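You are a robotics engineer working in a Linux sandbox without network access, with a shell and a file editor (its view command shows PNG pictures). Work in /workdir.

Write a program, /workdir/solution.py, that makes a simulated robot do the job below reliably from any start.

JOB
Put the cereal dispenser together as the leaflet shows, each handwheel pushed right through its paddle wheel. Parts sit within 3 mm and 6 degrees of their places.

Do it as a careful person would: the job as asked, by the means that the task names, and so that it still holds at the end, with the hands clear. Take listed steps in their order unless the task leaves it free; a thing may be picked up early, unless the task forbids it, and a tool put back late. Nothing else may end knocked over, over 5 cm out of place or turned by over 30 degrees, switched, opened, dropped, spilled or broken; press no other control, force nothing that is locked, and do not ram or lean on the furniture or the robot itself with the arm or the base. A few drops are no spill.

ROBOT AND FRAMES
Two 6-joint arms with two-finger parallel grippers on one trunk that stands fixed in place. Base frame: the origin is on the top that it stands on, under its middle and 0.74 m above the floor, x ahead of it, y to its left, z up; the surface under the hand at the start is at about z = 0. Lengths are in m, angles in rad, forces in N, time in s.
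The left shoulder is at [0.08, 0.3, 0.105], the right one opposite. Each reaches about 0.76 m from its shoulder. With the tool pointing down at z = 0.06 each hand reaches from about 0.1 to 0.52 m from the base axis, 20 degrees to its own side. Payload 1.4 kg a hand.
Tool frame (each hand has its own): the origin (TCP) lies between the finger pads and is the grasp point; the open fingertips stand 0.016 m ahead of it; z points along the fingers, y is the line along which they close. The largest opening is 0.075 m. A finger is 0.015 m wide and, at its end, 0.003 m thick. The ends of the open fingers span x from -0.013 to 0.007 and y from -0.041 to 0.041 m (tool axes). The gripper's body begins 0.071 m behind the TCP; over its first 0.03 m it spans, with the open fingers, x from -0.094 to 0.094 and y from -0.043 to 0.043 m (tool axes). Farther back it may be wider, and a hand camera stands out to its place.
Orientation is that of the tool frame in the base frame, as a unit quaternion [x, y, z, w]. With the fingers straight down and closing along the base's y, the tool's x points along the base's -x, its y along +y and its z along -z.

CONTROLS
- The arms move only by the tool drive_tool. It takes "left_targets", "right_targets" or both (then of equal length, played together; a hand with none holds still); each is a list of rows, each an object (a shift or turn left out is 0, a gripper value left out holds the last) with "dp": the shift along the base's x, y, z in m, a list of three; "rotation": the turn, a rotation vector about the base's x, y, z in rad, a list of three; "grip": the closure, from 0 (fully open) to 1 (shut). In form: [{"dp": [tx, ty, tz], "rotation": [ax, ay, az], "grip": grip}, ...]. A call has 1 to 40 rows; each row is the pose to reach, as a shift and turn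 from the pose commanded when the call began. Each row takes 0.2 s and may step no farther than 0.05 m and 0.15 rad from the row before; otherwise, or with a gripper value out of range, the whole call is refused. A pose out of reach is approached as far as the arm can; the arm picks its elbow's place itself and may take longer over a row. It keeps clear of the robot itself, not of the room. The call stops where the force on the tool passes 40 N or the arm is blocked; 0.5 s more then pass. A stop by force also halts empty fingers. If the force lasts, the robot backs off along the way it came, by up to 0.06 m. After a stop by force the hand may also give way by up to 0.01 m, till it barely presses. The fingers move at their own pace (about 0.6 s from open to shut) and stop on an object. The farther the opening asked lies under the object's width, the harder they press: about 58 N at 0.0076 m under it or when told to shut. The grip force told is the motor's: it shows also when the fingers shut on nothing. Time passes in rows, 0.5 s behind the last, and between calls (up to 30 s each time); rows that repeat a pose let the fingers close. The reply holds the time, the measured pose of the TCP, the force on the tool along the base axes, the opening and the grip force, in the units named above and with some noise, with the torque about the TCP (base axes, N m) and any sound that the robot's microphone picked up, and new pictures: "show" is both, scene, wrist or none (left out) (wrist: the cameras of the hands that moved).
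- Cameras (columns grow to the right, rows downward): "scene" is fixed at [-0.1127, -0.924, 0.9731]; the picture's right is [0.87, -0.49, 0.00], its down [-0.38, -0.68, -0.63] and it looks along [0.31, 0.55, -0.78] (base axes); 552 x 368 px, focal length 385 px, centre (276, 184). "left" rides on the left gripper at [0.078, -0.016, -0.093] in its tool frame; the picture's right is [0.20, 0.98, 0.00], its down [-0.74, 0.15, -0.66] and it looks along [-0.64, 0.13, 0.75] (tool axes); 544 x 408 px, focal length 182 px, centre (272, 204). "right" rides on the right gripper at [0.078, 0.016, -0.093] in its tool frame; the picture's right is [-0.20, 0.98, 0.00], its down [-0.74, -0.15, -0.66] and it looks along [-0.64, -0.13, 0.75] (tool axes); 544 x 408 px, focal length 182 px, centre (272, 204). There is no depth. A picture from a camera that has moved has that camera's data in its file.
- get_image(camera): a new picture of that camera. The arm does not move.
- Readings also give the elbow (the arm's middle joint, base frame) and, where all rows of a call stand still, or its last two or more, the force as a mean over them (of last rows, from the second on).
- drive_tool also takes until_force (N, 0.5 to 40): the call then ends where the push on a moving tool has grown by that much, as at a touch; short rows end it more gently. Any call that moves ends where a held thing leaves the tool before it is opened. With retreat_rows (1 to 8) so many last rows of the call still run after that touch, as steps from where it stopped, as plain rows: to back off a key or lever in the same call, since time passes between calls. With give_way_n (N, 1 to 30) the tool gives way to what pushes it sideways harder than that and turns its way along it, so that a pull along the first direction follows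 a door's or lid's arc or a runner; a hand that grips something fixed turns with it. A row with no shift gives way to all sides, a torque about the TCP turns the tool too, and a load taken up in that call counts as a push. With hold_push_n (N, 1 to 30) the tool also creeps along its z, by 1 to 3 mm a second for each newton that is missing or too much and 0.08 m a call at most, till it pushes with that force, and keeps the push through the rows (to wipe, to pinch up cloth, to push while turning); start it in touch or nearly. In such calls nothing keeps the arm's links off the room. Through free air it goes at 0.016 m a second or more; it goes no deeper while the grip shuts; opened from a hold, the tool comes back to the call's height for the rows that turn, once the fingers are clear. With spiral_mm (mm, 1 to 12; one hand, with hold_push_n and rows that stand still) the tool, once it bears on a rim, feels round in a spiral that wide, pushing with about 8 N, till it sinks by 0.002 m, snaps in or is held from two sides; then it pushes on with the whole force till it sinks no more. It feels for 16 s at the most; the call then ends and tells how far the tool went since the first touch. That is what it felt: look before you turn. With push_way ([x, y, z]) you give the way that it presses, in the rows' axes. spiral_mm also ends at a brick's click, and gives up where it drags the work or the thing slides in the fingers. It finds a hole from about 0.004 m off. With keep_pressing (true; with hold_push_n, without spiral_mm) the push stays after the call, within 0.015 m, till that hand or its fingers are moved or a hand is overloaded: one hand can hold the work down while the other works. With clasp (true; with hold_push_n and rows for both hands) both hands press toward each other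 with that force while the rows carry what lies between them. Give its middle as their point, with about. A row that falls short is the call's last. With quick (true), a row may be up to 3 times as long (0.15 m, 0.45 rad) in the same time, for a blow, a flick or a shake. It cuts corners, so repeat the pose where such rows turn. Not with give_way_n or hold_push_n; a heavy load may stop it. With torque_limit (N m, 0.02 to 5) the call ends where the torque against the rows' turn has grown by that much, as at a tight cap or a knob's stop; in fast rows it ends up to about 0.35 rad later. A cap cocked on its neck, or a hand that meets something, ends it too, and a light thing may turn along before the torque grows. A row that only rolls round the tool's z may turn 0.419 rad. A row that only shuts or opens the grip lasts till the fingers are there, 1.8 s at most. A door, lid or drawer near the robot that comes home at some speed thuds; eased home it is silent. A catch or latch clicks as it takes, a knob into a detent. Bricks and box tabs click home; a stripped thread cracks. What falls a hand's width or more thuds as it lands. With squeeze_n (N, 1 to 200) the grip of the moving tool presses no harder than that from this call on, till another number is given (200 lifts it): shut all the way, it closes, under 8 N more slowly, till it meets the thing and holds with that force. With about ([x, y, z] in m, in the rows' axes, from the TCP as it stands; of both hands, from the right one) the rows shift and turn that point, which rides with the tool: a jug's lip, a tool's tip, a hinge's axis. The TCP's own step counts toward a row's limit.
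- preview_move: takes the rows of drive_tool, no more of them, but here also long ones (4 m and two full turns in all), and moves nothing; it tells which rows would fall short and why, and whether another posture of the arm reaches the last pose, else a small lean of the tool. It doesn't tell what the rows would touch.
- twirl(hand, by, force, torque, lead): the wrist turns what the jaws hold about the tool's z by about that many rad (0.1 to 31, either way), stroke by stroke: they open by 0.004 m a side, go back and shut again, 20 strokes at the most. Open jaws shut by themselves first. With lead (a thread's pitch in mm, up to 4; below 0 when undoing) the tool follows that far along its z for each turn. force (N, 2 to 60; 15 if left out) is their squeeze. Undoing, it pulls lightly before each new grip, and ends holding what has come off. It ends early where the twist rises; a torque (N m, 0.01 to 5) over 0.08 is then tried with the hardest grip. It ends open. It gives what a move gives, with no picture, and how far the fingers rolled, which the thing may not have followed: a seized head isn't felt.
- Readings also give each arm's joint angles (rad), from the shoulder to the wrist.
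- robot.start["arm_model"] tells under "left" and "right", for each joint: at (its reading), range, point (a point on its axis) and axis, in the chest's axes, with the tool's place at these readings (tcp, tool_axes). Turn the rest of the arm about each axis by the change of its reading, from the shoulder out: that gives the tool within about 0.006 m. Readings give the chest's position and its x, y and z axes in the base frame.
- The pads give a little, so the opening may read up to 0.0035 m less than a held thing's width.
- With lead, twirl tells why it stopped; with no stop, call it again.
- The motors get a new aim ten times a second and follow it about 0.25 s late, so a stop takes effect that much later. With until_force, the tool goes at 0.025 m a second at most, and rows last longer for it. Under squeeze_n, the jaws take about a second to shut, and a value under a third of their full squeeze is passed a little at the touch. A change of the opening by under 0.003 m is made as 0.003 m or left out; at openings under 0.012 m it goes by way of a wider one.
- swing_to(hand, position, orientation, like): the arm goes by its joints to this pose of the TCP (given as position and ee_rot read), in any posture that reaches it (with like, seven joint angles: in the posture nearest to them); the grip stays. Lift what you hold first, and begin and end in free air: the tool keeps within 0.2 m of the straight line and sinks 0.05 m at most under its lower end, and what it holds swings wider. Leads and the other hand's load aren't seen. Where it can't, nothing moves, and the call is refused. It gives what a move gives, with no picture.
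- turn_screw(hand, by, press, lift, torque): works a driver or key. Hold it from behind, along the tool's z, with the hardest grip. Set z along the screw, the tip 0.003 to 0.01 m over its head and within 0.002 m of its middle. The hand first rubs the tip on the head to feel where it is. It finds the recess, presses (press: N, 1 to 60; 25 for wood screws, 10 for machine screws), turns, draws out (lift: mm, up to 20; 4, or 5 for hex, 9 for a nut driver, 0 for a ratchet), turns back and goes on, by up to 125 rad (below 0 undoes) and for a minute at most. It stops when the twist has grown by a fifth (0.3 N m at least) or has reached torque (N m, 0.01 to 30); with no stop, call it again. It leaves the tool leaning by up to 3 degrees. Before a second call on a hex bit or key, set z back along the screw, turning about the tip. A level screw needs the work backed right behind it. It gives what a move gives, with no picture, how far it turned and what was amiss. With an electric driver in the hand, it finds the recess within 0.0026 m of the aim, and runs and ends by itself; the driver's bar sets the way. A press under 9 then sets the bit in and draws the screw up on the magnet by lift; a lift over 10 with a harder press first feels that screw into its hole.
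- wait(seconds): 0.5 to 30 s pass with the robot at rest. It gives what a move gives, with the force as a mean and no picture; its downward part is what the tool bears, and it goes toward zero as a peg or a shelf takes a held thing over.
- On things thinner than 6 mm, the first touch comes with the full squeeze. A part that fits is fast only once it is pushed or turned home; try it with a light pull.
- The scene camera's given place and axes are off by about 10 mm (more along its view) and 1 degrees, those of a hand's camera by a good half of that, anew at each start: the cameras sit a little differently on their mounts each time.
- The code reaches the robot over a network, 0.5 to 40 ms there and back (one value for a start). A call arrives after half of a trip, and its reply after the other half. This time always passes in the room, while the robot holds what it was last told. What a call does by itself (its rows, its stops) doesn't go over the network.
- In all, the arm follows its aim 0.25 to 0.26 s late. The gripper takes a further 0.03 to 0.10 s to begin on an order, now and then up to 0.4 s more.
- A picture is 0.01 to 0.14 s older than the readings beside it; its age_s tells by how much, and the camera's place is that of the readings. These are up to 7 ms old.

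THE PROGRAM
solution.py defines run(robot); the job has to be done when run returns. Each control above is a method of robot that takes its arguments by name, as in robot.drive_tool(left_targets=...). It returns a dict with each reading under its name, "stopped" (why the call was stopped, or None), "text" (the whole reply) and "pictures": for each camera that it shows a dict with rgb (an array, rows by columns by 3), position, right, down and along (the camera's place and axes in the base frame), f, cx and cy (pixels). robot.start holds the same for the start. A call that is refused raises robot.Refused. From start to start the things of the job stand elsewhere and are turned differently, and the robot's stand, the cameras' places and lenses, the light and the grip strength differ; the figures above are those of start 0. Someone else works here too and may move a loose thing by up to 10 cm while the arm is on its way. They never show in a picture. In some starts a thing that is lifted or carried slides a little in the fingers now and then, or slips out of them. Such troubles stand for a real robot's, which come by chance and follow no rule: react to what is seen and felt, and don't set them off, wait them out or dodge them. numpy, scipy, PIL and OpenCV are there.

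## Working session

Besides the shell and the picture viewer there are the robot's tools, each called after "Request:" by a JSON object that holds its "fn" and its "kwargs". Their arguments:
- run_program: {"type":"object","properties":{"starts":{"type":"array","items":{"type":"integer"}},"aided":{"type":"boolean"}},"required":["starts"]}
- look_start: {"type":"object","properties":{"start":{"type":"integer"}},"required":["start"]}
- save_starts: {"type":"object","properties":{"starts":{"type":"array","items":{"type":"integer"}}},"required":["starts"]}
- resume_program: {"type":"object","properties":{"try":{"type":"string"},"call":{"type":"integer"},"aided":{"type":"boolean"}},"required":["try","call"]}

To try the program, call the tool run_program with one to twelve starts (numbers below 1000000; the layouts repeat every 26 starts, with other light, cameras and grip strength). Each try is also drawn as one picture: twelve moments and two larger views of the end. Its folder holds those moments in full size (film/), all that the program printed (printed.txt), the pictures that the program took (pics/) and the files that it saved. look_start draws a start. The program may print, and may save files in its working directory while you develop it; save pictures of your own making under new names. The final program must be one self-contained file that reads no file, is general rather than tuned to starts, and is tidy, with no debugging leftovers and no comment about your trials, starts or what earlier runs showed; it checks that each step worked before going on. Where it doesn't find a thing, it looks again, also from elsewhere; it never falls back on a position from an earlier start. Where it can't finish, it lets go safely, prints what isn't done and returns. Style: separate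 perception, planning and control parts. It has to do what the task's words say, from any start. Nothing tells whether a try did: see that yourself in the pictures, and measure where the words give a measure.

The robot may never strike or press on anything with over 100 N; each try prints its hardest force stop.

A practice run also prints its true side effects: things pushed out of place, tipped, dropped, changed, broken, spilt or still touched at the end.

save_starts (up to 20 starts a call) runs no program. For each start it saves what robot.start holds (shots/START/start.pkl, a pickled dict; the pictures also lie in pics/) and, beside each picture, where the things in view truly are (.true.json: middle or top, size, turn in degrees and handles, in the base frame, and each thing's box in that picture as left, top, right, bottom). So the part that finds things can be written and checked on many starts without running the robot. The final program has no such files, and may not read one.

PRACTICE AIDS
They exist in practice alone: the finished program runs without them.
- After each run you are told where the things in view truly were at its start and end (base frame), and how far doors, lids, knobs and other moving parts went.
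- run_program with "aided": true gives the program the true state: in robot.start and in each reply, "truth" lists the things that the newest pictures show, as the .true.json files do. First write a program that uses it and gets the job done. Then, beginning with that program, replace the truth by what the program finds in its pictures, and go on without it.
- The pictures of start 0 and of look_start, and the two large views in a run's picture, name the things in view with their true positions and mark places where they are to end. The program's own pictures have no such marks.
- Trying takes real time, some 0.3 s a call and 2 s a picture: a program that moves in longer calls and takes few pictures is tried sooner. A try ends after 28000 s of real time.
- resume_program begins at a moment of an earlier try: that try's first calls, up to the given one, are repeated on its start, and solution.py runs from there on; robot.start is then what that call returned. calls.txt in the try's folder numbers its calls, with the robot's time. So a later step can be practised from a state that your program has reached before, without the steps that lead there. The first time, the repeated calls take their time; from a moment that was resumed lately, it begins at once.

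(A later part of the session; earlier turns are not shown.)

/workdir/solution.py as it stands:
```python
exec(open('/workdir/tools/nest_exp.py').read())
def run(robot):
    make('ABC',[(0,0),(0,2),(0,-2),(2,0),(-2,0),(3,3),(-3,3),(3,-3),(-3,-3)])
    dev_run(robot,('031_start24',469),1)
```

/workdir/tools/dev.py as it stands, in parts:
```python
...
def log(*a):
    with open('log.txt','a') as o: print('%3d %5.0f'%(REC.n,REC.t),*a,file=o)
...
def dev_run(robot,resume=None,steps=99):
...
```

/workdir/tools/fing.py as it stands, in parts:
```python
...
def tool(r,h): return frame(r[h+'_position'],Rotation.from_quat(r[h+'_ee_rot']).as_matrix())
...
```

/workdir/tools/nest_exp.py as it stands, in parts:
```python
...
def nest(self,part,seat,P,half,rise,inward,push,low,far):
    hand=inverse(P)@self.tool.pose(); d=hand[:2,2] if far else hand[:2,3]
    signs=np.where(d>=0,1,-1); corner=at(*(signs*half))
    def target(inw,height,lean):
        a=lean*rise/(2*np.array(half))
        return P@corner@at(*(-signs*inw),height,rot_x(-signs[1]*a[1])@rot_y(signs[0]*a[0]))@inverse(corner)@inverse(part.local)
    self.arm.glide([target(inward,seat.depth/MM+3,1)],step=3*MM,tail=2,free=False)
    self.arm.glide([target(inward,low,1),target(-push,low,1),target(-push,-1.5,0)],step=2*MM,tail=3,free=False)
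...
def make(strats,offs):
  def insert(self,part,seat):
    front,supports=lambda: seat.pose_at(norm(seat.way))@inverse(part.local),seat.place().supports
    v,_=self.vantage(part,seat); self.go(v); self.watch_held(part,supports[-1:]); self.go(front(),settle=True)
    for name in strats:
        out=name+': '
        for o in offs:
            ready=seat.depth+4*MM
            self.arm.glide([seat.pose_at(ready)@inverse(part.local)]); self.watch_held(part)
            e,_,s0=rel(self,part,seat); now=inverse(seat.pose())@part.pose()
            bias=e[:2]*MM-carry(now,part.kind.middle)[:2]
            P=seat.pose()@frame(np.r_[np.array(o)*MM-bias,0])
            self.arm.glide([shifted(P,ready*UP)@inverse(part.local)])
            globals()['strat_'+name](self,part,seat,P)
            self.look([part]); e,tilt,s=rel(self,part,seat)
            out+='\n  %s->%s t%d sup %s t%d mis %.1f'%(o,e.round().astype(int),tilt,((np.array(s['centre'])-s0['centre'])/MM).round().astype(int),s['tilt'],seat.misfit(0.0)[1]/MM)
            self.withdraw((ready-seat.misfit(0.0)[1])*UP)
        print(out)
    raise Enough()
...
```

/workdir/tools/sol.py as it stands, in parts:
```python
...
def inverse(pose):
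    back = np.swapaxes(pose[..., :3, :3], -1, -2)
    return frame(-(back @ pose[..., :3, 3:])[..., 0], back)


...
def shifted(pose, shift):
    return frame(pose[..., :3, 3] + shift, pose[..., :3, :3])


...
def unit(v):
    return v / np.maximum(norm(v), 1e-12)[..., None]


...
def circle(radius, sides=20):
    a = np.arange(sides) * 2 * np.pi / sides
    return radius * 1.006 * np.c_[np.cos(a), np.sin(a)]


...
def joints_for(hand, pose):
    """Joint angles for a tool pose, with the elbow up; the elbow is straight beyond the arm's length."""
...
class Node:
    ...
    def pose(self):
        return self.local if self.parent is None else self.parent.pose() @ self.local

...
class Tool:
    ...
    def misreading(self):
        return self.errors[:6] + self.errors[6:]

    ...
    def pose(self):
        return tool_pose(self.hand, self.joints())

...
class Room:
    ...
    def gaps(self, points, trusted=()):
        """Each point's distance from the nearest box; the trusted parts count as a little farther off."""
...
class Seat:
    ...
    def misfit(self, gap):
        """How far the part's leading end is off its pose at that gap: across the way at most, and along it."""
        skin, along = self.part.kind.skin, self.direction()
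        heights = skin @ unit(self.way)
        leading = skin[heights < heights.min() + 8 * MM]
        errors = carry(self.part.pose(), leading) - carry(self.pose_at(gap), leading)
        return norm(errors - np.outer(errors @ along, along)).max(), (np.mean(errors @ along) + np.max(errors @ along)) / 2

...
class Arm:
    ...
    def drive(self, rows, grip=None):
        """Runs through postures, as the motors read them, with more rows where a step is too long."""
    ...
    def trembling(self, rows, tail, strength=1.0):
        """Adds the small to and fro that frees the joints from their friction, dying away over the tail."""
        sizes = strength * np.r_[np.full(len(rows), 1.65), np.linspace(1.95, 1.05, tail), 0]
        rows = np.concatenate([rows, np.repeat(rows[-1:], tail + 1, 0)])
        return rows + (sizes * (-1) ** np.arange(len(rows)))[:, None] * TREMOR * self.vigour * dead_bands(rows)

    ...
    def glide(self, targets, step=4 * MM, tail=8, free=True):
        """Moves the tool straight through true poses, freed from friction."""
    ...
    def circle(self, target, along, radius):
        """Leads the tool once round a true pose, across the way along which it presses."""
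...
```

Request:
{"fn": "resume_program", "kwargs": {"try": "031_start24", "call": 469, "aided": true}}

```text
start 24: the program ran to its end; ended at 1321 s after 204 calls; force stops 0; side effects: cd lid1 is still touched; picture: runs/032_start24/film.png
truly, at the start (base frame, m): dispenser stand middle [0.28, -0.201, 0.065], turned -84.0 degrees; crumb tray middle [0.181, -0.677, 0.01], turned -19.0 degrees; dispenser bridge middle [0.313, 0.282, 0.006], turned -5.0 degrees; dispenser chute middle [0.149, -0.043, 0.033], turned -86.0 degrees; paddle wheel middle [0.204, 0.096, 0.019], turned -75.0 degrees; orange handwheel middle [0.217, 0.162, 0.017], turned -90.0 degrees; cereal hopper middle [0.323, 0.011, 0.065], turned -92.0 degrees; orange hopper lid middle [0.37, 0.163, 0.016], turned -96.0 degrees; dispenser chute middle [0.146, -0.433, 0.033], turned -113.0 degrees; paddle wheel middle [0.23, -0.407, 0.019], turned -91.0 degrees; green handwheel middle [0.217, -0.562, 0.017], turned -90.0 degrees; cereal hopper middle [0.345, -0.415, 0.065], turned -83.0 degrees; green hopper lid middle [0.403, -0.547, 0.016], turned -94.0 degrees; dispenser leaflet middle [0.581, 0.11, 0.133], turned -87.0 degrees
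truly, at the end (base frame, m): dispenser stand middle [0.28, -0.201, 0.065], turned -84.0 degrees; crumb tray middle [0.281, -0.201, 0.026], turned 96.0 degrees; dispenser bridge middle [0.281, -0.201, 0.116], turned 96.0 degrees; dispenser chute middle [0.275, -0.141, 0.139], turned -83.0 degrees; orange handwheel middle [0.264, -0.142, 0.157], turned -84.0 degrees; cereal hopper middle [0.276, -0.142, 0.231], turned -173.0 degrees; orange hopper lid middle [0.275, -0.142, 0.305], turned -84.0 degrees; dispenser chute middle [0.288, -0.261, 0.139], turned -84.0 degrees; paddle wheel middle [0.287, -0.26, 0.157], turned -84.0 degrees; green handwheel middle [0.277, -0.261, 0.157], turned -85.0 degrees; cereal hopper middle [0.288, -0.26, 0.231], turned -84.0 degrees; green hopper lid middle [0.282, -0.257, 0.315], turned -83.0 degrees
A: 
  (0, 0)->[-1  0  0] t0 sup [1 0 0] t0 mis 0.0
  (0, 2)->[1 6 5] t2 sup [0 0 0] t1 mis 5.3
  (0, -2)->[0 0 0] t0 sup [-1  0  0] t0 mis -0.1
  (2, 0)->[0 0 0] t0 sup [ 1 -1  0] t0 mis -0.0
  (-2, 0)->[-3  2  6] t1 sup [0 0 0] t0 mis 7.1
  (3, 3)->[4 7 7] t2 sup [0 0 0] t0 mis 8.1
  (-3, 3)->[-6  5  7] t1 sup [0 0 0] t0 mis 8.3
  (3, -3)->[ 5 -1  5] t2 sup [ 0 -1  0] t2 mis 6.1
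  (-3, -3)->[-4 -1  8] t2 sup [0 1 0] t0 mis 9.4
B: 
  (0, 0)->[-1  1  0] t0 sup [-1  1  0] t0 mis 1.1
  (0, 2)->[0 0 0] t0 sup [1 0 0] t0 mis 0.5
  (0, -2)->[ 0 -1  3] t1 sup [ 0 -1  0] t0 mis 4.1
  (2, 0)->[0 0 0] t0 sup [ 0 -1  0] t0 mis 0.3
  (-2, 0)->[-1  0  0] t0 sup [0 1 0] t0 mis 0.9
  (3, 3)->[0 1 0] t0 sup [ 1 -2  0] t0 mis 0.5
  (-3, 3)->[-1  6  5] t2 sup [0 1 0] t0 mis 7.5
  (3, -3)->[-1 -3  7] t1 sup [1 0 0] t0 mis 8.0
  (-3, -3)->[0 0 0] t0 sup [-1  1  0] t0 mis 0.6
C: 
  (0, 0)->[0 2 0] t1 sup [2 0 0] t1 mis -0.4
  (0, 2)->[-1  1  1] t1 sup [1 0 0] t0 mis 1.1
  (0, -2)->[-1  1  0] t1 sup [0 0 0] t0 mis 1.4
  (2, 0)->[-1  2  1] t1 sup [0 0 0] t1 mis 1.1
  (-2, 0)->[-5  5  7] t1 sup [0 0 0] t0 mis 7.5
  (3, 3)->[2 4 7] t1 sup [0 1 0] t0 mis 8.2
  (-3, 3)->[-5  8  7] t0 sup [0 0 0] t0 mis 6.9
  (3, -3)->[ 1 -2  5] t3 sup [0 0 0] t0 mis 6.6
  (-3, -3)->[-4 -4  8] t1 sup [0 0 0] t0 mis 7.9
```

```bash
cd /workdir && cat >> tools/nest_exp.py <<'E'
def spiral(self,target,r0,r1,turns_,step=1.6):
    across=np.eye(3)[:2]; n=int(turns_*np.pi*(r0+r1)/step)+2
    a=np.linspace(0,turns_*2*np.pi,n); r=np.linspace(r0,r1,n)*MM
    shifts=r[:,None]*np.c_[np.cos(a),np.sin(a)]@across
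    rows=joints_for(self.name,shifted(target,shifts))-self.tool.misreading()
    self.arm.drive(self.arm.trembling(rows,1))
def feel(self,part,seat,P,g,rings):
    out=unit(self.tool.pose()[:3,2]*[1,1,0]); P=shifted(P,-1.0*MM*out); t=lambda g:shifted(P,g*MM*UP)@inverse(part.local)
    self.arm.glide([t(7)],step=2*MM,tail=0,free=False); gaps=[]
    for r0,r1 in rings:
        spiral(self,t(g),r0,r1,1.1); gaps.append(round(seat.misfit(0.0)[1]/MM,1))
        if gaps[-1]<g+1.2: break
    here=part.pose(); d=(here-P)[:3,3]*[1,1,0]*0.5
    self.arm.glide([shifted(t(-2),d)],step=2*MM,tail=5,free=False); log('gaps',gaps); NOTE.append(gaps)
NOTE=[]
def strat_D(self,part,seat,P): feel(self,part,seat,P,3,((1,2.5),(2.5,4),(4,5.5)))
def strat_E(self,part,seat,P): feel(self,part,seat,P,1,((1,3),(3,4.5),(4.5,6)))
E
sed -i "s|mis %.1f'%(|mis %.1f %s'%(|; s|seat.misfit(0.0)\[1\]/MM)\$|seat.misfit(0.0)[1]/MM,NOTE.pop() if NOTE else '')|" tools/nest_exp.py; grep -n "mis %" tools/nest_exp.py; sed -i "s/'ABC'/'DE'/; s/(-3,-3)\]/(-3,-3),(4,0),(-4,0),(0,4),(0,-4)]/" solution.py
```

```text
41:            out+='\n  %s->%s t%d sup %s t%d mis %.1f %s'%(o,e.round().astype(int),tilt,((np.array(s['centre'])-s0['centre'])/MM).round().astype(int),s['tilt'],seat.misfit(0.0)[1]/MM,NOTE.pop() if NOTE else '')
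```

Request:
{"fn": "resume_program", "kwargs": {"try": "031_start24", "call": 469, "aided": true}}

```text
start 24: the program ran to its end; ended at 955 s after 13 calls; force stops 0; side effects: none; picture: runs/033_start24/film.png
truly, at the start (base frame, m): dispenser stand middle [0.28, -0.201, 0.065], turned -84.0 degrees; crumb tray middle [0.181, -0.677, 0.01], turned -19.0 degrees; dispenser bridge middle [0.313, 0.282, 0.006], turned -5.0 degrees; dispenser chute middle [0.149, -0.043, 0.033], turned -86.0 degrees; paddle wheel middle [0.204, 0.096, 0.019], turned -75.0 degrees; orange handwheel middle [0.217, 0.162, 0.017], turned -90.0 degrees; cereal hopper middle [0.323, 0.011, 0.065], turned -92.0 degrees; orange hopper lid middle [0.37, 0.163, 0.016], turned -96.0 degrees; dispenser chute middle [0.146, -0.433, 0.033], turned -113.0 degrees; paddle wheel middle [0.23, -0.407, 0.019], turned -91.0 degrees; green handwheel middle [0.217, -0.562, 0.017], turned -90.0 degrees; cereal hopper middle [0.345, -0.415, 0.065], turned -83.0 degrees; green hopper lid middle [0.403, -0.547, 0.016], turned -94.0 degrees; dispenser leaflet middle [0.581, 0.11, 0.133], turned -87.0 degrees
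truly, at the end (base frame, m): dispenser stand middle [0.28, -0.201, 0.065], turned -84.0 degrees; crumb tray middle [0.281, -0.201, 0.026], turned 96.0 degrees; dispenser bridge middle [0.281, -0.201, 0.116], turned 96.0 degrees; cereal hopper middle [0.276, -0.142, 0.231], turned -173.0 degrees; orange hopper lid middle [0.275, -0.142, 0.305], turned -84.0 degrees; dispenser chute middle [0.287, -0.261, 0.139], turned -83.0 degrees; paddle wheel middle [0.286, -0.261, 0.157], turned -83.0 degrees; green handwheel middle [0.276, -0.262, 0.157], turned -83.0 degrees; cereal hopper middle [0.287, -0.261, 0.231], turned -82.0 degrees; green hopper lid middle [0.393, -0.574, 0.016], turned -106.0 degrees
```

```bash
cd /workdir && cat runs/033_start24/log.txt | cut -c1-200 | tail -20
```

```text
469     0 CHECKPOINT 
469     0 MOVE green lid right 2.4 seat [-44.  13. 123.   1.  60. -29.] [ 12. -29.  89.  69.  94.   3.] plan 0s
471   937  look right  grli 0.66/159
473   940  look right  grli 0.52/348
474   945   glide err [-0.5  1.6  0.8] [ 0.3 -0.1  0.2] F [0.7, 0.3, -1.2]
475   948   glide err [ 1.2 -0.8  1.6] [-0.1 -0.1  0.2] F [0.5, -0.5, -0.2]
476   949   grip 0 -> 22.2
477   951   glide err [-0.3  1.  -7.6] [ 0.7  0.9 -0.1] F [1.6, -0.3, -2.8]
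478   951  look right  grli 0.49/327
479   954   TEXT stopped in row 7 (right hand): the held thing left the tool; the commanded pose is now the measured one stopped in row 7 (right hand): the held thing left the tool; the commanded pose
479   954 TROUBLE the right arm stopped in row 7 (right hand): the held thing left the tool; the commanded pose is now the measured one T [357.   86.2  33. ] yaw -11 tilt 1 z [0.016, 0.05] bel [  0. -
480   954  look right  !grli 0.00/338
481   954  look right  !grli 0.00/338
482   954  look scene  !pawh 0.00/0
482   954 CHECKPOINT 
```

```bash
cd /workdir && sed -i 's/469),1)/469),4)/' solution.py
```

```text
(no output)
```

Request:
{"fn": "resume_program", "kwargs": {"try": "031_start24", "call": 469, "aided": true}}

```text
start 24: the program ran to its end; ended at 1484 s after 254 calls; force stops 0; side effects: cd lid1 is still touched; picture: runs/034_start24/film.png
truly, at the start (base frame, m): dispenser stand middle [0.28, -0.201, 0.065], turned -84.0 degrees; crumb tray middle [0.181, -0.677, 0.01], turned -19.0 degrees; dispenser bridge middle [0.313, 0.282, 0.006], turned -5.0 degrees; dispenser chute middle [0.149, -0.043, 0.033], turned -86.0 degrees; paddle wheel middle [0.204, 0.096, 0.019], turned -75.0 degrees; orange handwheel middle [0.217, 0.162, 0.017], turned -90.0 degrees; cereal hopper middle [0.323, 0.011, 0.065], turned -92.0 degrees; orange hopper lid middle [0.37, 0.163, 0.016], turned -96.0 degrees; dispenser chute middle [0.146, -0.433, 0.033], turned -113.0 degrees; paddle wheel middle [0.23, -0.407, 0.019], turned -91.0 degrees; green handwheel middle [0.217, -0.562, 0.017], turned -90.0 degrees; cereal hopper middle [0.345, -0.415, 0.065], turned -83.0 degrees; green hopper lid middle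 [0.403, -0.547, 0.016], turned -94.0 degrees; dispenser leaflet middle [0.581, 0.11, 0.133], turned -87.0 degrees
truly, at the end (base frame, m): dispenser stand middle [0.28, -0.201, 0.065], turned -84.0 degrees; crumb tray middle [0.281, -0.201, 0.026], turned 96.0 degrees; dispenser bridge middle [0.281, -0.201, 0.116], turned 96.0 degrees; dispenser chute middle [0.275, -0.141, 0.139], turned -83.0 degrees; paddle wheel middle [0.275, -0.141, 0.157], turned -84.0 degrees; orange handwheel middle [0.264, -0.142, 0.157], turned -84.0 degrees; cereal hopper middle [0.276, -0.142, 0.231], turned -173.0 degrees; orange hopper lid middle [0.275, -0.142, 0.305], turned -84.0 degrees; dispenser chute middle [0.287, -0.261, 0.139], turned -83.0 degrees; paddle wheel middle [0.286, -0.26, 0.157], turned -83.0 degrees; green handwheel middle [0.276, -0.261, 0.157], turned -84.0 degrees; cereal hopper middle [0.287, -0.26, 0.231], turned -83.0 degrees; green hopper lid middle [0.281, -0.261, 0.313], turned -83.0 degrees
D: 
  (0, 0)->[0 0 0] t1 sup [1 1 0] t0 mis 0.0 [np.float64(2.7)]
  (0, 2)->[-1  0  0] t0 sup [ 0 -1  0] t0 mis -0.8 [np.float64(1.6)]
  (0, -2)->[-1  0  0] t1 sup [-1  0  0] t0 mis -0.0 [np.float64(4.6), np.float64(4.3), np.float64(3.3)]
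  (2, 0)->[0 1 0] t0 sup [ 0 -1  0] t0 mis 0.0 [np.float64(3.7)]
  (-2, 0)->[-1  0  0] t0 sup [1 1 0] t0 mis -0.6 [np.float64(8.7), np.float64(5.6), np.float64(2.6)]
  (3, 3)->[-3  8  7] t2 sup [ 0 -1  0] t0 mis 8.0 [np.float64(7.9), np.float64(7.0), np.float64(7.1)]
  (-3, 3)->[-1  0  0] t0 sup [1 0 0] t0 mis -0.2 [np.float64(0.9)]
  (3, -3)->[ 0 -1  0] t0 sup [-1 -1  0] t0 mis 0.0 [np.float64(7.3), np.float64(4.4), np.float64(4.3)]
  (-3, -3)->[-1  0  0] t1 sup [0 0 0] t0 mis 0.7 [np.float64(3.5)]
  (4, 0)->[ 1 -2  0] t0 sup [1 0 0] t0 mis 0.4 [np.float64(8.4), np.float64(7.8), np.float64(3.6)]
  (-4, 0)->[-1  1  0] t0 sup [0 2 0] t0 mis 0.5 [np.float64(8.2), np.float64(7.8), np.float64(4.7)]
  (0, 4)->[-1 11  5] t2 sup [0 0 0] t1 mis 6.4 [np.float64(6.2), np.float64(7.6), np.float64(7.2)]
  (0, -4)->[-4 -1  6] t1 sup [0 0 0] t1 mis 7.9 [np.float64(8.9), np.float64(8.7), np.float64(7.8)]
E: 
  (0, 0)->[ 0 -1  0] t1 sup [0 1 0] t0 mis 1.2 [np.float64(1.7)]
  (0, 2)->[ 1 -1  1] t1 sup [2 0 0] t0 mis 2.4 [np.float64(7.5), np.float64(3.4), np.float64(1.8)]
  (0, -2)->[-1  1  0] t1 sup [-1 -1  0] t0 mis 1.4 [np.float64(1.7)]
  (2, 0)->[-1  1  0] t0 sup [0 0 0] t0 mis 0.7 [np.float64(0.7)]
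  (-2, 0)->[-1  1  0] t0 sup [0 0 0] t0 mis 0.1 [np.float64(1.2)]
  (3, 3)->[1 9 6] t1 sup [ 0 -1  0] t0 mis 4.7 [np.float64(7.3), np.float64(7.1), np.float64(7.4)]
  (-3, 3)->[-1 11  5] t2 sup [-2  1  0] t0 mis 3.6 [np.float64(7.3), np.float64(6.9), np.float64(7.0)]
  (3, -3)->[ 4 -3  7] t1 sup [0 0 0] t0 mis 9.0 [np.float64(7.5), np.float64(6.1), np.float64(4.1)]
  (-3, -3)->[ 0 -1  3] t4 sup [1 0 0] t0 mis 5.1 [np.float64(6.2), np.float64(6.5), np.float64(6.3)]
  (4, 0)->[0 0 0] t0 sup [ 0 -1  0] t0 mis 0.1 [np.float64(1.0)]
  (-4, 0)->[-1  1  0] t1 sup [1 1 0] t0 mis 0.3 [np.float64(6.3), np.float64(7.1), np.float64(1.2)]
  (0, 4)->[ 0 11  5] t2 sup [0 0 0] t1 mis 6.7 [np.float64(7.1), np.float64(7.6), np.float64(7.0)]
  (0, -4)->[ 1 -4  4] t4 sup [1 0 0] t0 mis 5.5 [np.float64(5.3), np.float64(4.8), np.float64(3.9)]
```

```bash
cd /workdir && grep -n "MOVE hopper" runs/031_start24/log.txt | cut -c1-80; cat >> tools/nest_exp.py <<'E'
def strat_P(self,part,seat,P):
    t=lambda b:shifted(P,-b*UP)@inverse(part.local); gaps=[]
    self.arm.glide([t(2.5*MM)],step=2*MM,tail=5,free=False)
    for r,b in seat.feels:
        gaps.append(round(seat.misfit(0.0)[1]/MM,1))
        if seat.misfit(0.0)[1]<seat.snug: break
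        self.arm.circle(t(b),UP,r)
    NOTE.append(gaps)
def strat_H(self,part,seat,P): feel(self,part,seat,P,2,((1,2.5),(2.5,4),(4,5.5)))
def strat_G(self,part,seat,P): feel(self,part,seat,P,0,((1,2.5),(2.5,4),(4,5.5)))
E
sed -i "s/gaps.append(round(seat.misfit(0.0)\[1\]\/MM,1))/gaps.append(round(float(seat.misfit(0.0)[1]\/MM),1))/" tools/nest_exp.py
cat > solution.py <<'E'
exec(open('/workdir/tools/nest_exp.py').read())
def run(robot):
    make('TGP',[(0,0),(0,2),(0,-2),(2,0),(-2,0),(3,3),(-3,3),(3,-3),(-3,-3),(4,0),(-4,0)])
    dev_run(robot,('031_start25',45),4)
E
```

```text
222:201   386 MOVE hopper right 2.9 [ 0.26 -0.68] [-30.   6.  98.  59.  77. -36.
350:309   594 MOVE hopper right 1.6 seat [ 33.  13.  99.  31.  52. -42.] [ 40. -
416:356   700 MOVE hopper right 1.2 seat [-69.  -1. 118.  12.  88.  -2.] [ -7. -
```

Request:
{"fn": "resume_program", "kwargs": {"try": "031_start25", "call": 45, "aided": true}}

```text
start 25: the program ran to its end; ended at 783 s after 300 calls; force stops 0; side effects: cd tray is still touched; picture: runs/035_start25/film.png
truly, at the start (base frame, m): dispenser stand middle [0.278, -0.298, 0.065], turned -80.0 degrees; crumb tray middle [0.226, -0.789, 0.01], turned 25.0 degrees; dispenser bridge middle [0.313, 0.207, 0.006], turned -10.0 degrees; dispenser chute middle [0.193, -0.093, 0.033], turned -123.0 degrees; paddle wheel middle [0.201, -0.001, 0.019], turned -100.0 degrees; orange handwheel middle [0.217, 0.062, 0.017], turned -90.0 degrees; cereal hopper middle [0.359, -0.078, 0.065], turned -99.0 degrees; orange hopper lid middle [0.353, 0.071, 0.016], turned -95.0 degrees; dispenser chute middle [0.146, -0.367, 0.033], turned -87.0 degrees; paddle wheel middle [0.13, -0.58, 0.019], turned -54.0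 degrees; green handwheel middle [0.217, -0.662, 0.017], turned -90.0 degrees; cereal hopper middle [0.319, -0.521, 0.065], turned -96.0 degrees; green hopper lid middle [0.417, -0.656, 0.016], turned -115.0 degrees; dispenser leaflet middle [0.613, 0.073, 0.133], turned -90.0 degrees; card deck middle [0.585, 0.62, 0.01], turned -83.0 degrees
truly, at the end (base frame, m): dispenser stand middle [0.308, -0.3, 0.065], turned -87.0 degrees; crumb tray middle [0.307, -0.29, 0.031], turned -88.0 degrees; dispenser bridge middle [0.313, 0.207, 0.006], turned -10.0 degrees; dispenser chute middle [0.193, -0.093, 0.033], turned -123.0 degrees; paddle wheel middle [0.201, -0.001, 0.019], turned -100.0 degrees; orange handwheel middle [0.217, 0.062, 0.017], turned -90.0 degrees; cereal hopper middle [0.438, -0.081, 0.065], turned -103.0 degrees; orange hopper lid middle [0.353, 0.071, 0.016], turned -95.0 degrees; dispenser chute middle [0.146, -0.367, 0.033], turned -87.0 degrees; paddle wheel middle [0.13, -0.58, 0.019], turned -54.0 degrees; green handwheel middle [0.217, -0.662, 0.017], turned -90.0 degrees; cereal hopper middle [0.319, -0.521, 0.065], turned -96.0 degrees; green hopper lid middle [0.417, -0.656, 0.016], turned -115.0 degrees; dispenser leaflet middle [0.613, 0.073, 0.133], turned -90.0 degrees
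T: 
  (0, 0)->[-1  1  2] t1 sup [0 0 0] t0 mis 1.1 
  (0, 2)->[-1  1  2] t1 sup [0 0 0] t0 mis 1.1 
  (0, -2)->[-1  1  2] t1 sup [0 0 0] t0 mis 0.7 
  (2, 0)->[-1  1  2] t1 sup [0 0 0] t0 mis 0.4 
  (-2, 0)->[1 1 2] t1 sup [0 0 0] t0 mis 0.5 
  (3, 3)->[-7  6  5] t2 sup [0 0 0] t0 mis 3.6 
  (-3, 3)->[1 7 5] t2 sup [1 0 0] t0 mis 2.5 
  (3, -3)->[-1  0  2] t1 sup [0 0 0] t0 mis 0.2 
  (-3, -3)->[-1  0  4] t2 sup [0 0 0] t0 mis 3.3 
  (4, 0)->[-1  1  2] t1 sup [0 0 0] t0 mis 0.5 
  (-4, 0)->[-13   4   5] t1 sup [0 0 0] t0 mis 3.7 
G: 
  (0, 0)->[ 0 -1  1] t1 sup [0 0 0] t0 mis -0.7 [3.3, -0.4]
  (0, 2)->[0 0 1] t1 sup [0 0 0] t0 mis -0.4 [1.8, -0.7]
  (0, -2)->[ 0 -5  5] t0 sup [0 0 0] t0 mis 3.7 [3.8, 3.2, 3.0]
  (2, 0)->[0 0 2] t1 sup [0 0 0] t0 mis 0.4 [2.8, 0.5]
  (-2, 0)->[-1  0  2] t1 sup [0 0 0] t0 mis 0.9 [3.5, 3.4, 2.1]
  (3, 3)->[4 4 5] t1 sup [0 0 0] t0 mis 3.9 [4.0, 3.3, 3.5]
  (-3, 3)->[-10  -1   3] t2 sup [0 0 0] t0 mis 2.6 [3.2, 2.6, 2.6]
  (3, -3)->[ 3 -7  6] t1 sup [0 0 0] t0 mis 4.3 [4.0, 3.5, 3.8]
  (-3, -3)->[-6 -5  5] t1 sup [0 0 0] t0 mis 4.0 [3.5, 3.8, 3.8]
  (4, 0)->[7 0 4] t1 sup [0 0 0] t0 mis 3.3 [3.5, 2.9, 2.5]
  (-4, 0)->[-7 -3  6] t1 sup [0 0 0] t0 mis 3.5 [4.3, 3.7, 3.7]
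P: 
  (0, 0)->[ 0 -1  1] t1 sup [0 0 0] t0 mis -0.4 [2.6, 1.9, 1.8]
  (0, 2)->[0 1 1] t1 sup [0 0 0] t0 mis 0.2 [1.0, -0.3, -0.7]
  (0, -2)->[-3 -7  5] t0 sup [0 0 0] t0 mis 3.8 [3.6, 3.4, 3.2]
  (2, 0)->[2 0 4] t1 sup [0 0 0] t0 mis 2.9 [3.7, 3.2, 3.2]
  (-2, 0)->[-1  0  1] t1 sup [0 0 0] t0 mis 0.4 [-0.0, -0.4, -0.3]
  (3, 3)->[ 1 -1  1] t1 sup [0 0 0] t0 mis -0.1 [3.7, 3.2, 2.9]
  (-3, 3)->[-9 -1  3] t1 sup [0 0 0] t0 mis 2.5 [3.2, 3.5, 2.3]
  (3, -3)->[ 0 -5  5] t0 sup [0 0 0] t0 mis 3.5 [2.7, 2.3, 2.3]
  (-3, -3)->[-8 -8  5] t0 sup [0 0 0] t0 mis 3.7 [3.6, 3.2, 2.9]
  (4, 0)->[3 0 4] t1 sup [0 0 0] t0 mis 3.8 [3.3, 2.8, 2.5]
  (-4, 0)->[-11  -1   3] t2 sup [0 0 0] t0 mis 2.8 [2.9, 2.3, 2.4]
```

```bash
cd /workdir && cat >> tools/nest_exp.py <<'E'
def strat_U(self,part,seat,P): nest(self,part,seat,P,(100,40),8.5,7,7.5,-2.5,False)
E
cat > solution.py <<'E'
exec(open('/workdir/tools/nest_exp.py').read())
def run(robot):
    make('U',[(0,0),(3,3),(-3,3),(3,-3),(-3,-3),(4,0),(-4,0),(0,4),(0,-4),(5,0),(-5,0),(0,0)])
    dev_run(robot,('031_start25',45),4)
E
```

```text
(no output)
```

Request:
{"fn": "resume_program", "kwargs": {"try": "031_start25", "call": 45, "aided": true}}

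```text
start 25: the program ran to its end; ended at 546 s after 165 calls; force stops 1, the hardest at 40 N; side effects: none; picture: runs/036_start25/film.png
truly, at the start (base frame, m): dispenser stand middle [0.278, -0.298, 0.065], turned -80.0 degrees; crumb tray middle [0.226, -0.789, 0.01], turned 25.0 degrees; dispenser bridge middle [0.313, 0.207, 0.006], turned -10.0 degrees; dispenser chute middle [0.193, -0.093, 0.033], turned -123.0 degrees; paddle wheel middle [0.201, -0.001, 0.019], turned -100.0 degrees; orange handwheel middle [0.217, 0.062, 0.017], turned -90.0 degrees; cereal hopper middle [0.359, -0.078, 0.065], turned -99.0 degrees; orange hopper lid middle [0.353, 0.071, 0.016], turned -95.0 degrees; dispenser chute middle [0.146, -0.367, 0.033], turned -87.0 degrees; paddle wheel middle [0.13, -0.58, 0.019], turned -54.0 degrees; green handwheel middle [0.217, -0.662, 0.017], turned -90.0 degrees; cereal hopper middle [0.319, -0.521, 0.065], turned -96.0 degrees; green hopper lid middle [0.417, -0.656, 0.016], turned -115.0 degrees; dispenser leaflet middle [0.613, 0.073, 0.133], turned -90.0 degrees; card deck middle [0.585, 0.62, 0.01], turned -83.0 degrees
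truly, at the end (base frame, m): dispenser stand middle [0.31, -0.301, 0.065], turned -89.0 degrees; crumb tray middle [0.319, -0.393, 0.06], turned -18.0 degrees; dispenser bridge middle [0.313, 0.207, 0.006], turned -10.0 degrees; dispenser chute middle [0.193, -0.093, 0.033], turned -123.0 degrees; paddle wheel middle [0.201, -0.001, 0.019], turned -100.0 degrees; orange handwheel middle [0.217, 0.062, 0.017], turned -90.0 degrees; cereal hopper middle [0.438, -0.081, 0.065], turned -103.0 degrees; orange hopper lid middle [0.353, 0.071, 0.016], turned -95.0 degrees; dispenser chute middle [0.146, -0.367, 0.033], turned -87.0 degrees; paddle wheel middle [0.13, -0.58, 0.019], turned -54.0 degrees; green handwheel middle [0.217, -0.662, 0.017], turned -90.0 degrees; cereal hopper middle [0.102, -0.738, 0.065], turned -135.0 degrees; green hopper lid middle [0.417, -0.656, 0.016], turned -115.0 degrees
Not done, or not in its place: tray, bridge, chute, chute, paddle wheel, paddle wheel, orange handwheel, green handwheel, hopper, hopper, orange lid, green lid.
```

```bash
cd /workdir && cat > solution.py <<'E'
exec(open('/workdir/tools/nest_exp.py').read())
def run(robot):
    make('HP',[(0,0),(0,2),(0,-2),(2,0),(-2,0),(3,3),(-3,3),(3,-3),(-3,-3),(4,0),(-4,0)])
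    dev_run(robot,('031_start24',356),4)
E
```

```text
(no output)
```

Request:
{"fn": "resume_program", "kwargs": {"try": "031_start24", "call": 356, "aided": true}}

```text
start 24: the program crashed; ended at 700 s after 0 calls; force stops 0; side effects: none; picture: runs/037_start24/film.png
truly, at the start (base frame, m): dispenser stand middle [0.28, -0.201, 0.065], turned -84.0 degrees; crumb tray middle [0.181, -0.677, 0.01], turned -19.0 degrees; dispenser bridge middle [0.313, 0.282, 0.006], turned -5.0 degrees; dispenser chute middle [0.149, -0.043, 0.033], turned -86.0 degrees; paddle wheel middle [0.204, 0.096, 0.019], turned -75.0 degrees; orange handwheel middle [0.217, 0.162, 0.017], turned -90.0 degrees; cereal hopper middle [0.323, 0.011, 0.065], turned -92.0 degrees; orange hopper lid middle [0.37, 0.163, 0.016], turned -96.0 degrees; dispenser chute middle [0.146, -0.433, 0.033], turned -113.0 degrees; paddle wheel middle [0.23, -0.407, 0.019], turned -91.0 degrees; green handwheel middle [0.217, -0.562, 0.017], turned -90.0 degrees; cereal hopper middle [0.345, -0.415, 0.065], turned -83.0 degrees; green hopper lid middle [0.403, -0.547, 0.016], turned -94.0 degrees; dispenser leaflet middle [0.581, 0.11, 0.133], turned -87.0 degrees
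truly, at the end (base frame, m): dispenser stand middle [0.28, -0.201, 0.065], turned -84.0 degrees; crumb tray middle [0.281, -0.201, 0.026], turned 96.0 degrees; dispenser bridge middle [0.281, -0.201, 0.116], turned 96.0 degrees; cereal hopper middle [0.275, -0.142, 0.231], turned -172.0 degrees; orange hopper lid middle [0.37, 0.163, 0.016], turned -96.0 degrees; cereal hopper middle [0.251, -0.677, 0.065], turned -158.0 degrees; green hopper lid middle [0.403, -0.547, 0.016], turned -94.0 degrees
Traceback (most recent call last):
  File "solution.py", line 4, in run
    dev_run(robot,('031_start24',356),4)
    ~~~~~~~^^^^^^^^^^^^^^^^^^^^^^^^^^^^^
  File "<string>", line 125, in dev_run
ValueError: min() iterable argument is empty
```

```bash
cd /workdir && ls runs/031_start24 | grep cp_ | tr '\n' ' '; X="CHECKPOINT|misfit" N=400 W=210 tools/lg 036_start25 | grep -v "look right tr 0" | awk 'NR>12' | grep -n -B12 -A14 "TEXT" | cut -c1-230 | head -70
```

```text
cp_120.pkl cp_145.pkl cp_17.pkl cp_170.pkl cp_201.pkl cp_22.pkl cp_220.pkl cp_247.pkl cp_277.pkl cp_309.pkl cp_353.pkl cp_390.pkl cp_405.pkl cp_469.pkl cp_513.pkl cp_52.pkl cp_546.pkl cp_71.pkl cp_91.pkl 20- 93 203 glide err [-0.3 -2.2 -1. ] [-0.2 0.1 0.1] F [1.4, -1.6, 0.1]
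21- 94 205 glide err [ 2. -0.7 -0.4] [-0.5 -1.2 -0.1] F [-4.7, 1.0, -2.0]
22- 95 211 glide err [-4.3 4.1 4. ] [ 1.1 0.2 -0. ] F [-0.6, -0.1, 0.8]
23- 97 214 glide err [-0.2 -0.2 -0.5] [ 0. -0.2 -0.2] F [-0.3, 0.0, -1.2]
24- 98 216 glide err [0.2 1.2 0.6] [-0.3 -0.4 -0. ] F [-0.2, 0.7, -1.4]
25-100 220 glide err [ 0.8 0.1 -0.9] [ 0.2 0.1 -0.3] F [1.3, 0.5, -0.2]
26-101 223 glide err [0. 0.5 0.7] [-0. -0.8 0.1] F [-3.3, -0.7, -2.5]
27-103 233 glide err [-2.4 4.6 6.7] [1.9 0.4 0.1] F [1.4, -0.3, 2.1]
28-105 235 glide err [-1.2 0.3 -0.6] [0.2 0.1 0.1] F [-0.5, 0.6, -1.8]
29-106 238 glide err [-0.1 -1. 0.2] [-0.2 -0. -0.2] F [-0.7, -0.3, -1.8]
30-108 242 glide err [-2.2 0.9 -1.1] [0.2 0.2 0. ] F [0.0, 0.1, -1.4]
31-109 244 glide err [ 1.9 -0.8 0.5] [-0.2 -1. 0.1] F [-3.8, 0.5, -2.5]
32:110 248 TEXT stopped in row 17 (right hand): the force on the tool passed its limit at 40 N (the readings are from after the stop); the commanded pose is now the measured one stops so far: 1, the hardest at 40 
33-110 248 TROUBLE the right arm stopped in row 17 (right hand): the force on the tool passed its limit at 40 N (the readings are from after the stop); the commanded pose is now the measured one T [ 2. 0.9 36. ] y
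34-113 248 look scene 
35-113 248 MOVE tray right 2.8 seat [-15. 17. 107. 65. 78. 72.] [ 20. -6. 132. 57. 100. -72.] plan 1s
36-115 259 look scene 
37-116 259 look right st 0.58/324 tr 0.75/212
38-118 262 look right st 0.61/203 tr 0.66/212
39-120 268 glide err [-2.5 -0.5 -0.3] [-0.1 0.9 -0.2] F [-1.0, -0.6, -1.3]
40-122 271 glide err [-1.4 -0.2 -0.8] [0.1 0.2 0.1] F [-0.4, -0.2, -1.0]
41-123 273 glide err [-0.6 0.4 -1.8] [0.3 0.7 0.3] F [-1.6, -1.9, -1.3]
42-124 279 glide err [ 4.2 -8. 7.7] [-2.8 -1.5 0.5] F [-1.3, -2.6, 1.0]
43-126 281 glide err [ 1.1 -1.6 1.2] [-0.4 -0.1 -0.1] F [-0.1, -0.4, -1.0]
44-127 283 glide err [ 0.8 -0.3 -0.8] [-0.5 -0.2 -0. ] F [0.8, 0.4, -1.1]
45-129 286 glide err [-2.1 1. -0.8] [ 0. 0.4 -0.2] F [0.5, 2.2, -2.3]
46-130 288 glide err [-0.5 -0.5 0.5] [0.7 0.5 0.3] F [0.4, -1.9, -0.1]
47-131 295 glide err [ 2.7 -4.8 4.6] [-1.3 -1. 0. ] F [-0.1, -0.7, -1.4]
48-133 296 glide err [ 0.7 -0.6 -0.6] [ 0. -0.1 0.2] F [-0.2, 1.0, -1.1]
49-134 299 glide err [ 1.6 -0. -0.1] [-0.1 -0.1 0.4] F [-0.9, -0.8, -2.0]
50-136 302 glide err [ 0.7 -0.8 0. ] [0.2 0. 0.3] F [-0.1, -1.5, -0.9]
51-137 304 glide err [-1.6 0.3 -0.1] [ 0.7 0.6 -0.1] F [-1.0, -2.5, -1.0]
52-138 310 glide err [ 1.2 -10.6 8.9] [-2.8 -1.7 -0.4] F [-4.0, -4.7, -0.4]
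53-140 312 glide err [ 0.9 -1.7 6. ] [-0.7 -0.3 -0. ] F [0.3, -0.3, -0.4]
54-141 315 glide err [ 1.3 -0.5 0.8] [-0.2 -0.5 -0.2] F [-0.5, 0.3, -1.9]
55-143 318 glide err [1.6 2.2 0.1] [ 0.5 -0.3 -0. ] F [0.1, -0.2, -1.9]
56-144 320 glide err [-3.1 -0.3 -0.6] [0.6 1.1 0. ] F [-1.0, -0.2, -1.0]
57:145 326 TEXT stopped in row 24 (right hand): the held thing left the tool; the commanded pose is now the measured one stops so far: 1, the hardest at 40 N | stopped in row 24 (right hand): the held thing left t
58-145 326 TROUBLE the right arm stopped in row 24 (right hand): the held thing left the tool; the commanded pose is now the measured one T [-2. 2. 33.] yaw 181 tilt 1 z [0.023, 0.044] bel [ 3. -12. -3.] st [0.31,
59-146 326 look right !tr 0.16/207
60-147 326 look right !tr 0.16/207
61-148 326 look scene 
62-150 333 look right 
63-152 338 look right 
64-154 342 look right !ho 0.16/171
65-156 346 look right +ho 0.45/138
66-157 346 look scene 
67-160 358 look left 
68-162 361 FOUND tray left [ -29. -125. 10.] T [92.1 7.4 60. ] yaw 71 tilt 103 z [0.016, 0.105] bel [-277. -340. -49.] st [0.31, -0.301]
69-162 361 look left +tr 0.46/65
70-162 361 MOVE hopper right 3.2 [ 0.1 -0.74] [-36. 0. 103. 57. 80. -28.] [-82. 23. 75. 64. 78. -35.] plan 33s
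71-165 398 look right !grli 0.27/72 ho 0.49/267
```

View /workdir/runs/036_start25/film.png

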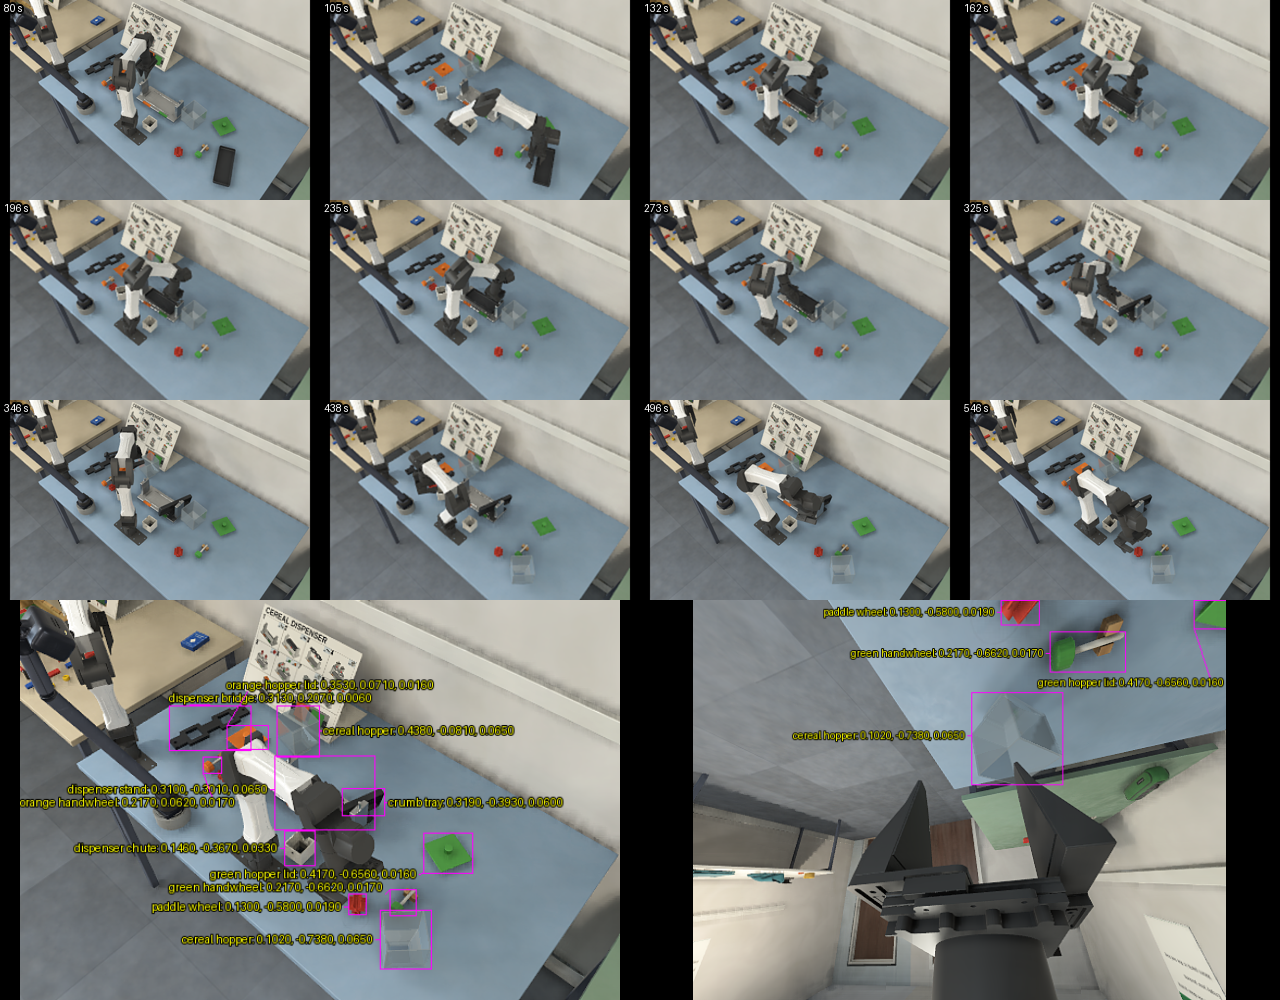

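```bash
cd /workdir && cat >> tools/nest_exp.py <<'E'
def strat_V(self,part,seat,P): nest(self,part,seat,P,(100,40),7.5,5.5,4.0,-1.0,False)
E
cat > solution.py <<'E'
exec(open('/workdir/tools/nest_exp.py').read())
def run(robot):
    make('VV',[(0,0),(2,2),(-2,2),(2,-2),(-2,-2),(3,0),(-3,0),(0,3),(0,-3),(4,0),(-4,0),(0,0)])
    dev_run(robot,('031_start25',45),2)
E
```

```text
(no output)
```

Request:
{"fn": "resume_program", "kwargs": {"try": "031_start25", "call": 45, "aided": true}}

```text
start 25: the program ran to its end; ended at 489 s after 185 calls; force stops 0; side effects: cd tray is still touched; picture: runs/038_start25/film.png
truly, at the start (base frame, m): dispenser stand middle [0.278, -0.298, 0.065], turned -80.0 degrees; crumb tray middle [0.226, -0.789, 0.01], turned 25.0 degrees; dispenser bridge middle [0.313, 0.207, 0.006], turned -10.0 degrees; dispenser chute middle [0.193, -0.093, 0.033], turned -123.0 degrees; paddle wheel middle [0.201, -0.001, 0.019], turned -100.0 degrees; orange handwheel middle [0.217, 0.062, 0.017], turned -90.0 degrees; cereal hopper middle [0.359, -0.078, 0.065], turned -99.0 degrees; orange hopper lid middle [0.353, 0.071, 0.016], turned -95.0 degrees; dispenser chute middle [0.146, -0.367, 0.033], turned -87.0 degrees; paddle wheel middle [0.13, -0.58, 0.019], turned -54.0 degrees; green handwheel middle [0.217, -0.662, 0.017], turned -90.0 degrees; cereal hopper middle [0.319, -0.521, 0.065], turned -96.0 degrees; green hopper lid middle [0.417, -0.656, 0.016], turned -115.0 degrees; dispenser leaflet middle [0.613, 0.073, 0.133], turned -90.0 degrees; card deck middle [0.585, 0.62, 0.01], turned -83.0 degrees
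truly, at the end (base frame, m): dispenser stand middle [0.307, -0.3, 0.065], turned -87.0 degrees; crumb tray middle [0.308, -0.293, 0.033], turned -87.0 degrees; dispenser bridge middle [0.313, 0.207, 0.006], turned -10.0 degrees; dispenser chute middle [0.193, -0.093, 0.033], turned -123.0 degrees; paddle wheel middle [0.201, -0.001, 0.019], turned -100.0 degrees; orange handwheel middle [0.217, 0.062, 0.017], turned -90.0 degrees; cereal hopper middle [0.438, -0.081, 0.065], turned -103.0 degrees; orange hopper lid middle [0.353, 0.071, 0.016], turned -95.0 degrees; dispenser chute middle [0.146, -0.367, 0.033], turned -87.0 degrees; paddle wheel middle [0.13, -0.58, 0.019], turned -54.0 degrees; green handwheel middle [0.217, -0.662, 0.017], turned -90.0 degrees; cereal hopper middle [0.319, -0.521, 0.065], turned -96.0 degrees; green hopper lid middle [0.417, -0.656, 0.016], turned -115.0 degrees; dispenser leaflet middle [0.613, 0.073, 0.133], turned -90.0 degrees
V: 
  (0, 0)->[-1  1  2] t1 sup [0 0 0] t0 mis 2.0 
  (2, 2)->[-1  1  1] t1 sup [0 0 0] t0 mis 0.2 
  (-2, 2)->[1 1 1] t1 sup [0 0 0] t0 mis 0.3 
  (2, -2)->[-1  0  2] t1 sup [0 0 0] t0 mis 0.5 
  (-2, -2)->[1 0 2] t2 sup [0 0 0] t0 mis 1.3 
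  (3, 0)->[-5  2  5] t1 sup [0 0 0] t0 mis 3.6 
  (-3, 0)->[1 4 4] t2 sup [0 0 0] t0 mis 3.0 
  (0, 3)->[-7  6  5] t0 sup [0 0 0] t0 mis 3.6 
  (0, -3)->[-1 -1  2] t1 sup [0 0 0] t0 mis 0.7 
  (4, 0)->[-2  2  5] t1 sup [0 0 0] t0 mis 3.6 
  (-4, 0)->[-2  0  4] t1 sup [0 0 0] t0 mis 2.9 
  (0, 0)->[-5  2  5] t1 sup [0 0 0] t0 mis 3.5 
V: 
  (0, 0)->[-1  0  2] t1 sup [0 0 0] t0 mis 1.5 
  (2, 2)->[-4  5  5] t1 sup [0 0 0] t0 mis 3.5 
  (-2, 2)->[-9  3  5] t1 sup [0 0 0] t0 mis 3.6 
  (2, -2)->[-1  0  1] t1 sup [0 0 0] t0 mis 0.4 
  (-2, -2)->[1 0 2] t1 sup [0 0 0] t0 mis 1.0 
  (3, 0)->[-5  1  5] t1 sup [0 0 0] t0 mis 3.5 
  (-3, 0)->[-9  1  4] t1 sup [0 0 0] t0 mis 2.9 
  (0, 3)->[-1  1  2] t1 sup [0 0 0] t0 mis 1.1 
  (0, -3)->[-7  0  4] t1 sup [0 0 0] t0 mis 3.0 
  (4, 0)->[1 0 1] t1 sup [0 0 0] t0 mis -0.3 
  (-4, 0)->[-2  0  4] t1 sup [0 0 0] t0 mis 2.9 
  (0, 0)->[-7  2  5] t1 sup [0 0 0] t0 mis 3.5
```

```bash
cd /workdir && cat > solution.py <<'E'
exec(open('/workdir/tools/nest_exp.py').read())
def run(robot):
    make('HP',[(0,0),(0,2),(0,-2),(2,0),(-2,0),(3,3),(-3,3),(3,-3),(-3,-3),(4,0),(-4,0)])
    dev_run(robot,('031_start24',353),3)
E
```

```text
(no output)
```

Request:
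{"fn": "resume_program", "kwargs": {"try": "031_start24", "call": 353, "aided": true}}

```text
start 24: the program ran to its end; ended at 1178 s after 219 calls; force stops 0; side effects: cd hopper1 is still touched; picture: runs/039_start24/film.png
truly, at the start (base frame, m): dispenser stand middle [0.28, -0.201, 0.065], turned -84.0 degrees; crumb tray middle [0.181, -0.677, 0.01], turned -19.0 degrees; dispenser bridge middle [0.313, 0.282, 0.006], turned -5.0 degrees; dispenser chute middle [0.149, -0.043, 0.033], turned -86.0 degrees; paddle wheel middle [0.204, 0.096, 0.019], turned -75.0 degrees; orange handwheel middle [0.217, 0.162, 0.017], turned -90.0 degrees; cereal hopper middle [0.323, 0.011, 0.065], turned -92.0 degrees; orange hopper lid middle [0.37, 0.163, 0.016], turned -96.0 degrees; dispenser chute middle [0.146, -0.433, 0.033], turned -113.0 degrees; paddle wheel middle [0.23, -0.407, 0.019], turned -91.0 degrees; green handwheel middle [0.217, -0.562, 0.017], turned -90.0 degrees; cereal hopper middle [0.345, -0.415, 0.065], turned -83.0 degrees; green hopper lid middle [0.403, -0.547, 0.016], turned -94.0 degrees; dispenser leaflet middle [0.581, 0.11, 0.133], turned -87.0 degrees
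truly, at the end (base frame, m): dispenser stand middle [0.28, -0.201, 0.065], turned -84.0 degrees; crumb tray middle [0.281, -0.201, 0.026], turned 96.0 degrees; dispenser bridge middle [0.281, -0.2, 0.116], turned 96.0 degrees; dispenser chute middle [0.276, -0.14, 0.139], turned -84.0 degrees; paddle wheel middle [0.275, -0.141, 0.157], turned -84.0 degrees; orange handwheel middle [0.265, -0.142, 0.157], turned -83.0 degrees; cereal hopper middle [0.287, -0.137, 0.239], turned 180.0 degrees; dispenser chute middle [0.288, -0.259, 0.139], turned -84.0 degrees; paddle wheel middle [0.288, -0.259, 0.157], turned -84.0 degrees; green handwheel middle [0.277, -0.26, 0.157], turned -84.0 degrees; cereal hopper middle [0.289, -0.253, 0.238], turned -84.0 degrees; green hopper lid middle [0.403, -0.547, 0.016], turned -94.0 degrees
H: 
  (0, 0)->[0 1 0] t0 sup [0 0 0] t0 mis 1.0 [1.0]
  (0, 2)->[0 0 0] t0 sup [1 2 0] t0 mis 0.7 [5.2, 5.5, 1.7]
  (0, -2)->[-1 -1  0] t1 sup [-1 -1  0] t0 mis 1.2 [1.1]
  (2, 0)->[ 1 -1  0] t0 sup [0 1 0] t0 mis 0.8 [7.4, 4.8, 1.4]
  (-2, 0)->[0 0 0] t0 sup [0 1 0] t0 mis 0.8 [7.5, 5.1, 2.6]
  (3, 3)->[4 1 7] t2 sup [2 1 0] t0 mis 8.0 [8.0, 7.3, 7.6]
  (-3, 3)->[-1  5  3] t1 sup [2 0 3] t6 mis 7.3 [7.7, 7.5, 8.1]
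  (3, -3)->[0 3 5] t1 sup [0 0 1] t1 mis 7.8 [8.5, 8.1, 7.9]
  (-3, -3)->[-1  1  0] t0 sup [-1  0  0] t0 mis 1.5 [8.0, 5.6, 2.0]
  (4, 0)->[1 1 7] t2 sup [2 0 0] t0 mis 8.7 [7.7, 8.1, 8.1]
  (-4, 0)->[-1  0  0] t0 sup [0 0 0] t0 mis 1.7 [8.5, 8.3, 2.5]
P: 
  (0, 0)->[0 0 0] t0 sup [0 0 0] t0 mis 1.1 [1.1]
  (0, 2)->[-1  3  4] t1 sup [1 0 1] t2 mis 7.5 [7.7, 6.7, 7.5]
  (0, -2)->[0 0 0] t0 sup [0 0 0] t0 mis 1.5 [1.2]
  (2, 0)->[6 1 6] t2 sup [1 0 0] t0 mis 9.2 [8.5, 8.8, 8.9]
  (-2, 0)->[-1  2  6] t2 sup [0 1 0] t1 mis 8.2 [8.5, 8.5, 7.6]
  (3, 3)->[5 1 6] t2 sup [0 0 0] t0 mis 8.8 [8.8, 7.2, 8.1]
  (-3, 3)->[-3  3  6] t0 sup [0 0 0] t0 mis 7.9 [8.2, 8.1, 8.0]
  (3, -3)->[6 1 7] t2 sup [0 0 0] t0 mis 9.4 [8.9, 8.1, 8.2]
  (-3, -3)->[-1  1  5] t2 sup [0 1 0] t0 mis 8.2 [9.3, 9.1, 7.9]
  (4, 0)->[5 1 7] t2 sup [0 0 0] t0 mis 8.8 [8.8, 8.3, 7.7]
  (-4, 0)->[-5  1  7] t1 sup [0 0 0] t0 mis 9.2 [8.5, 7.2, 7.7]
```

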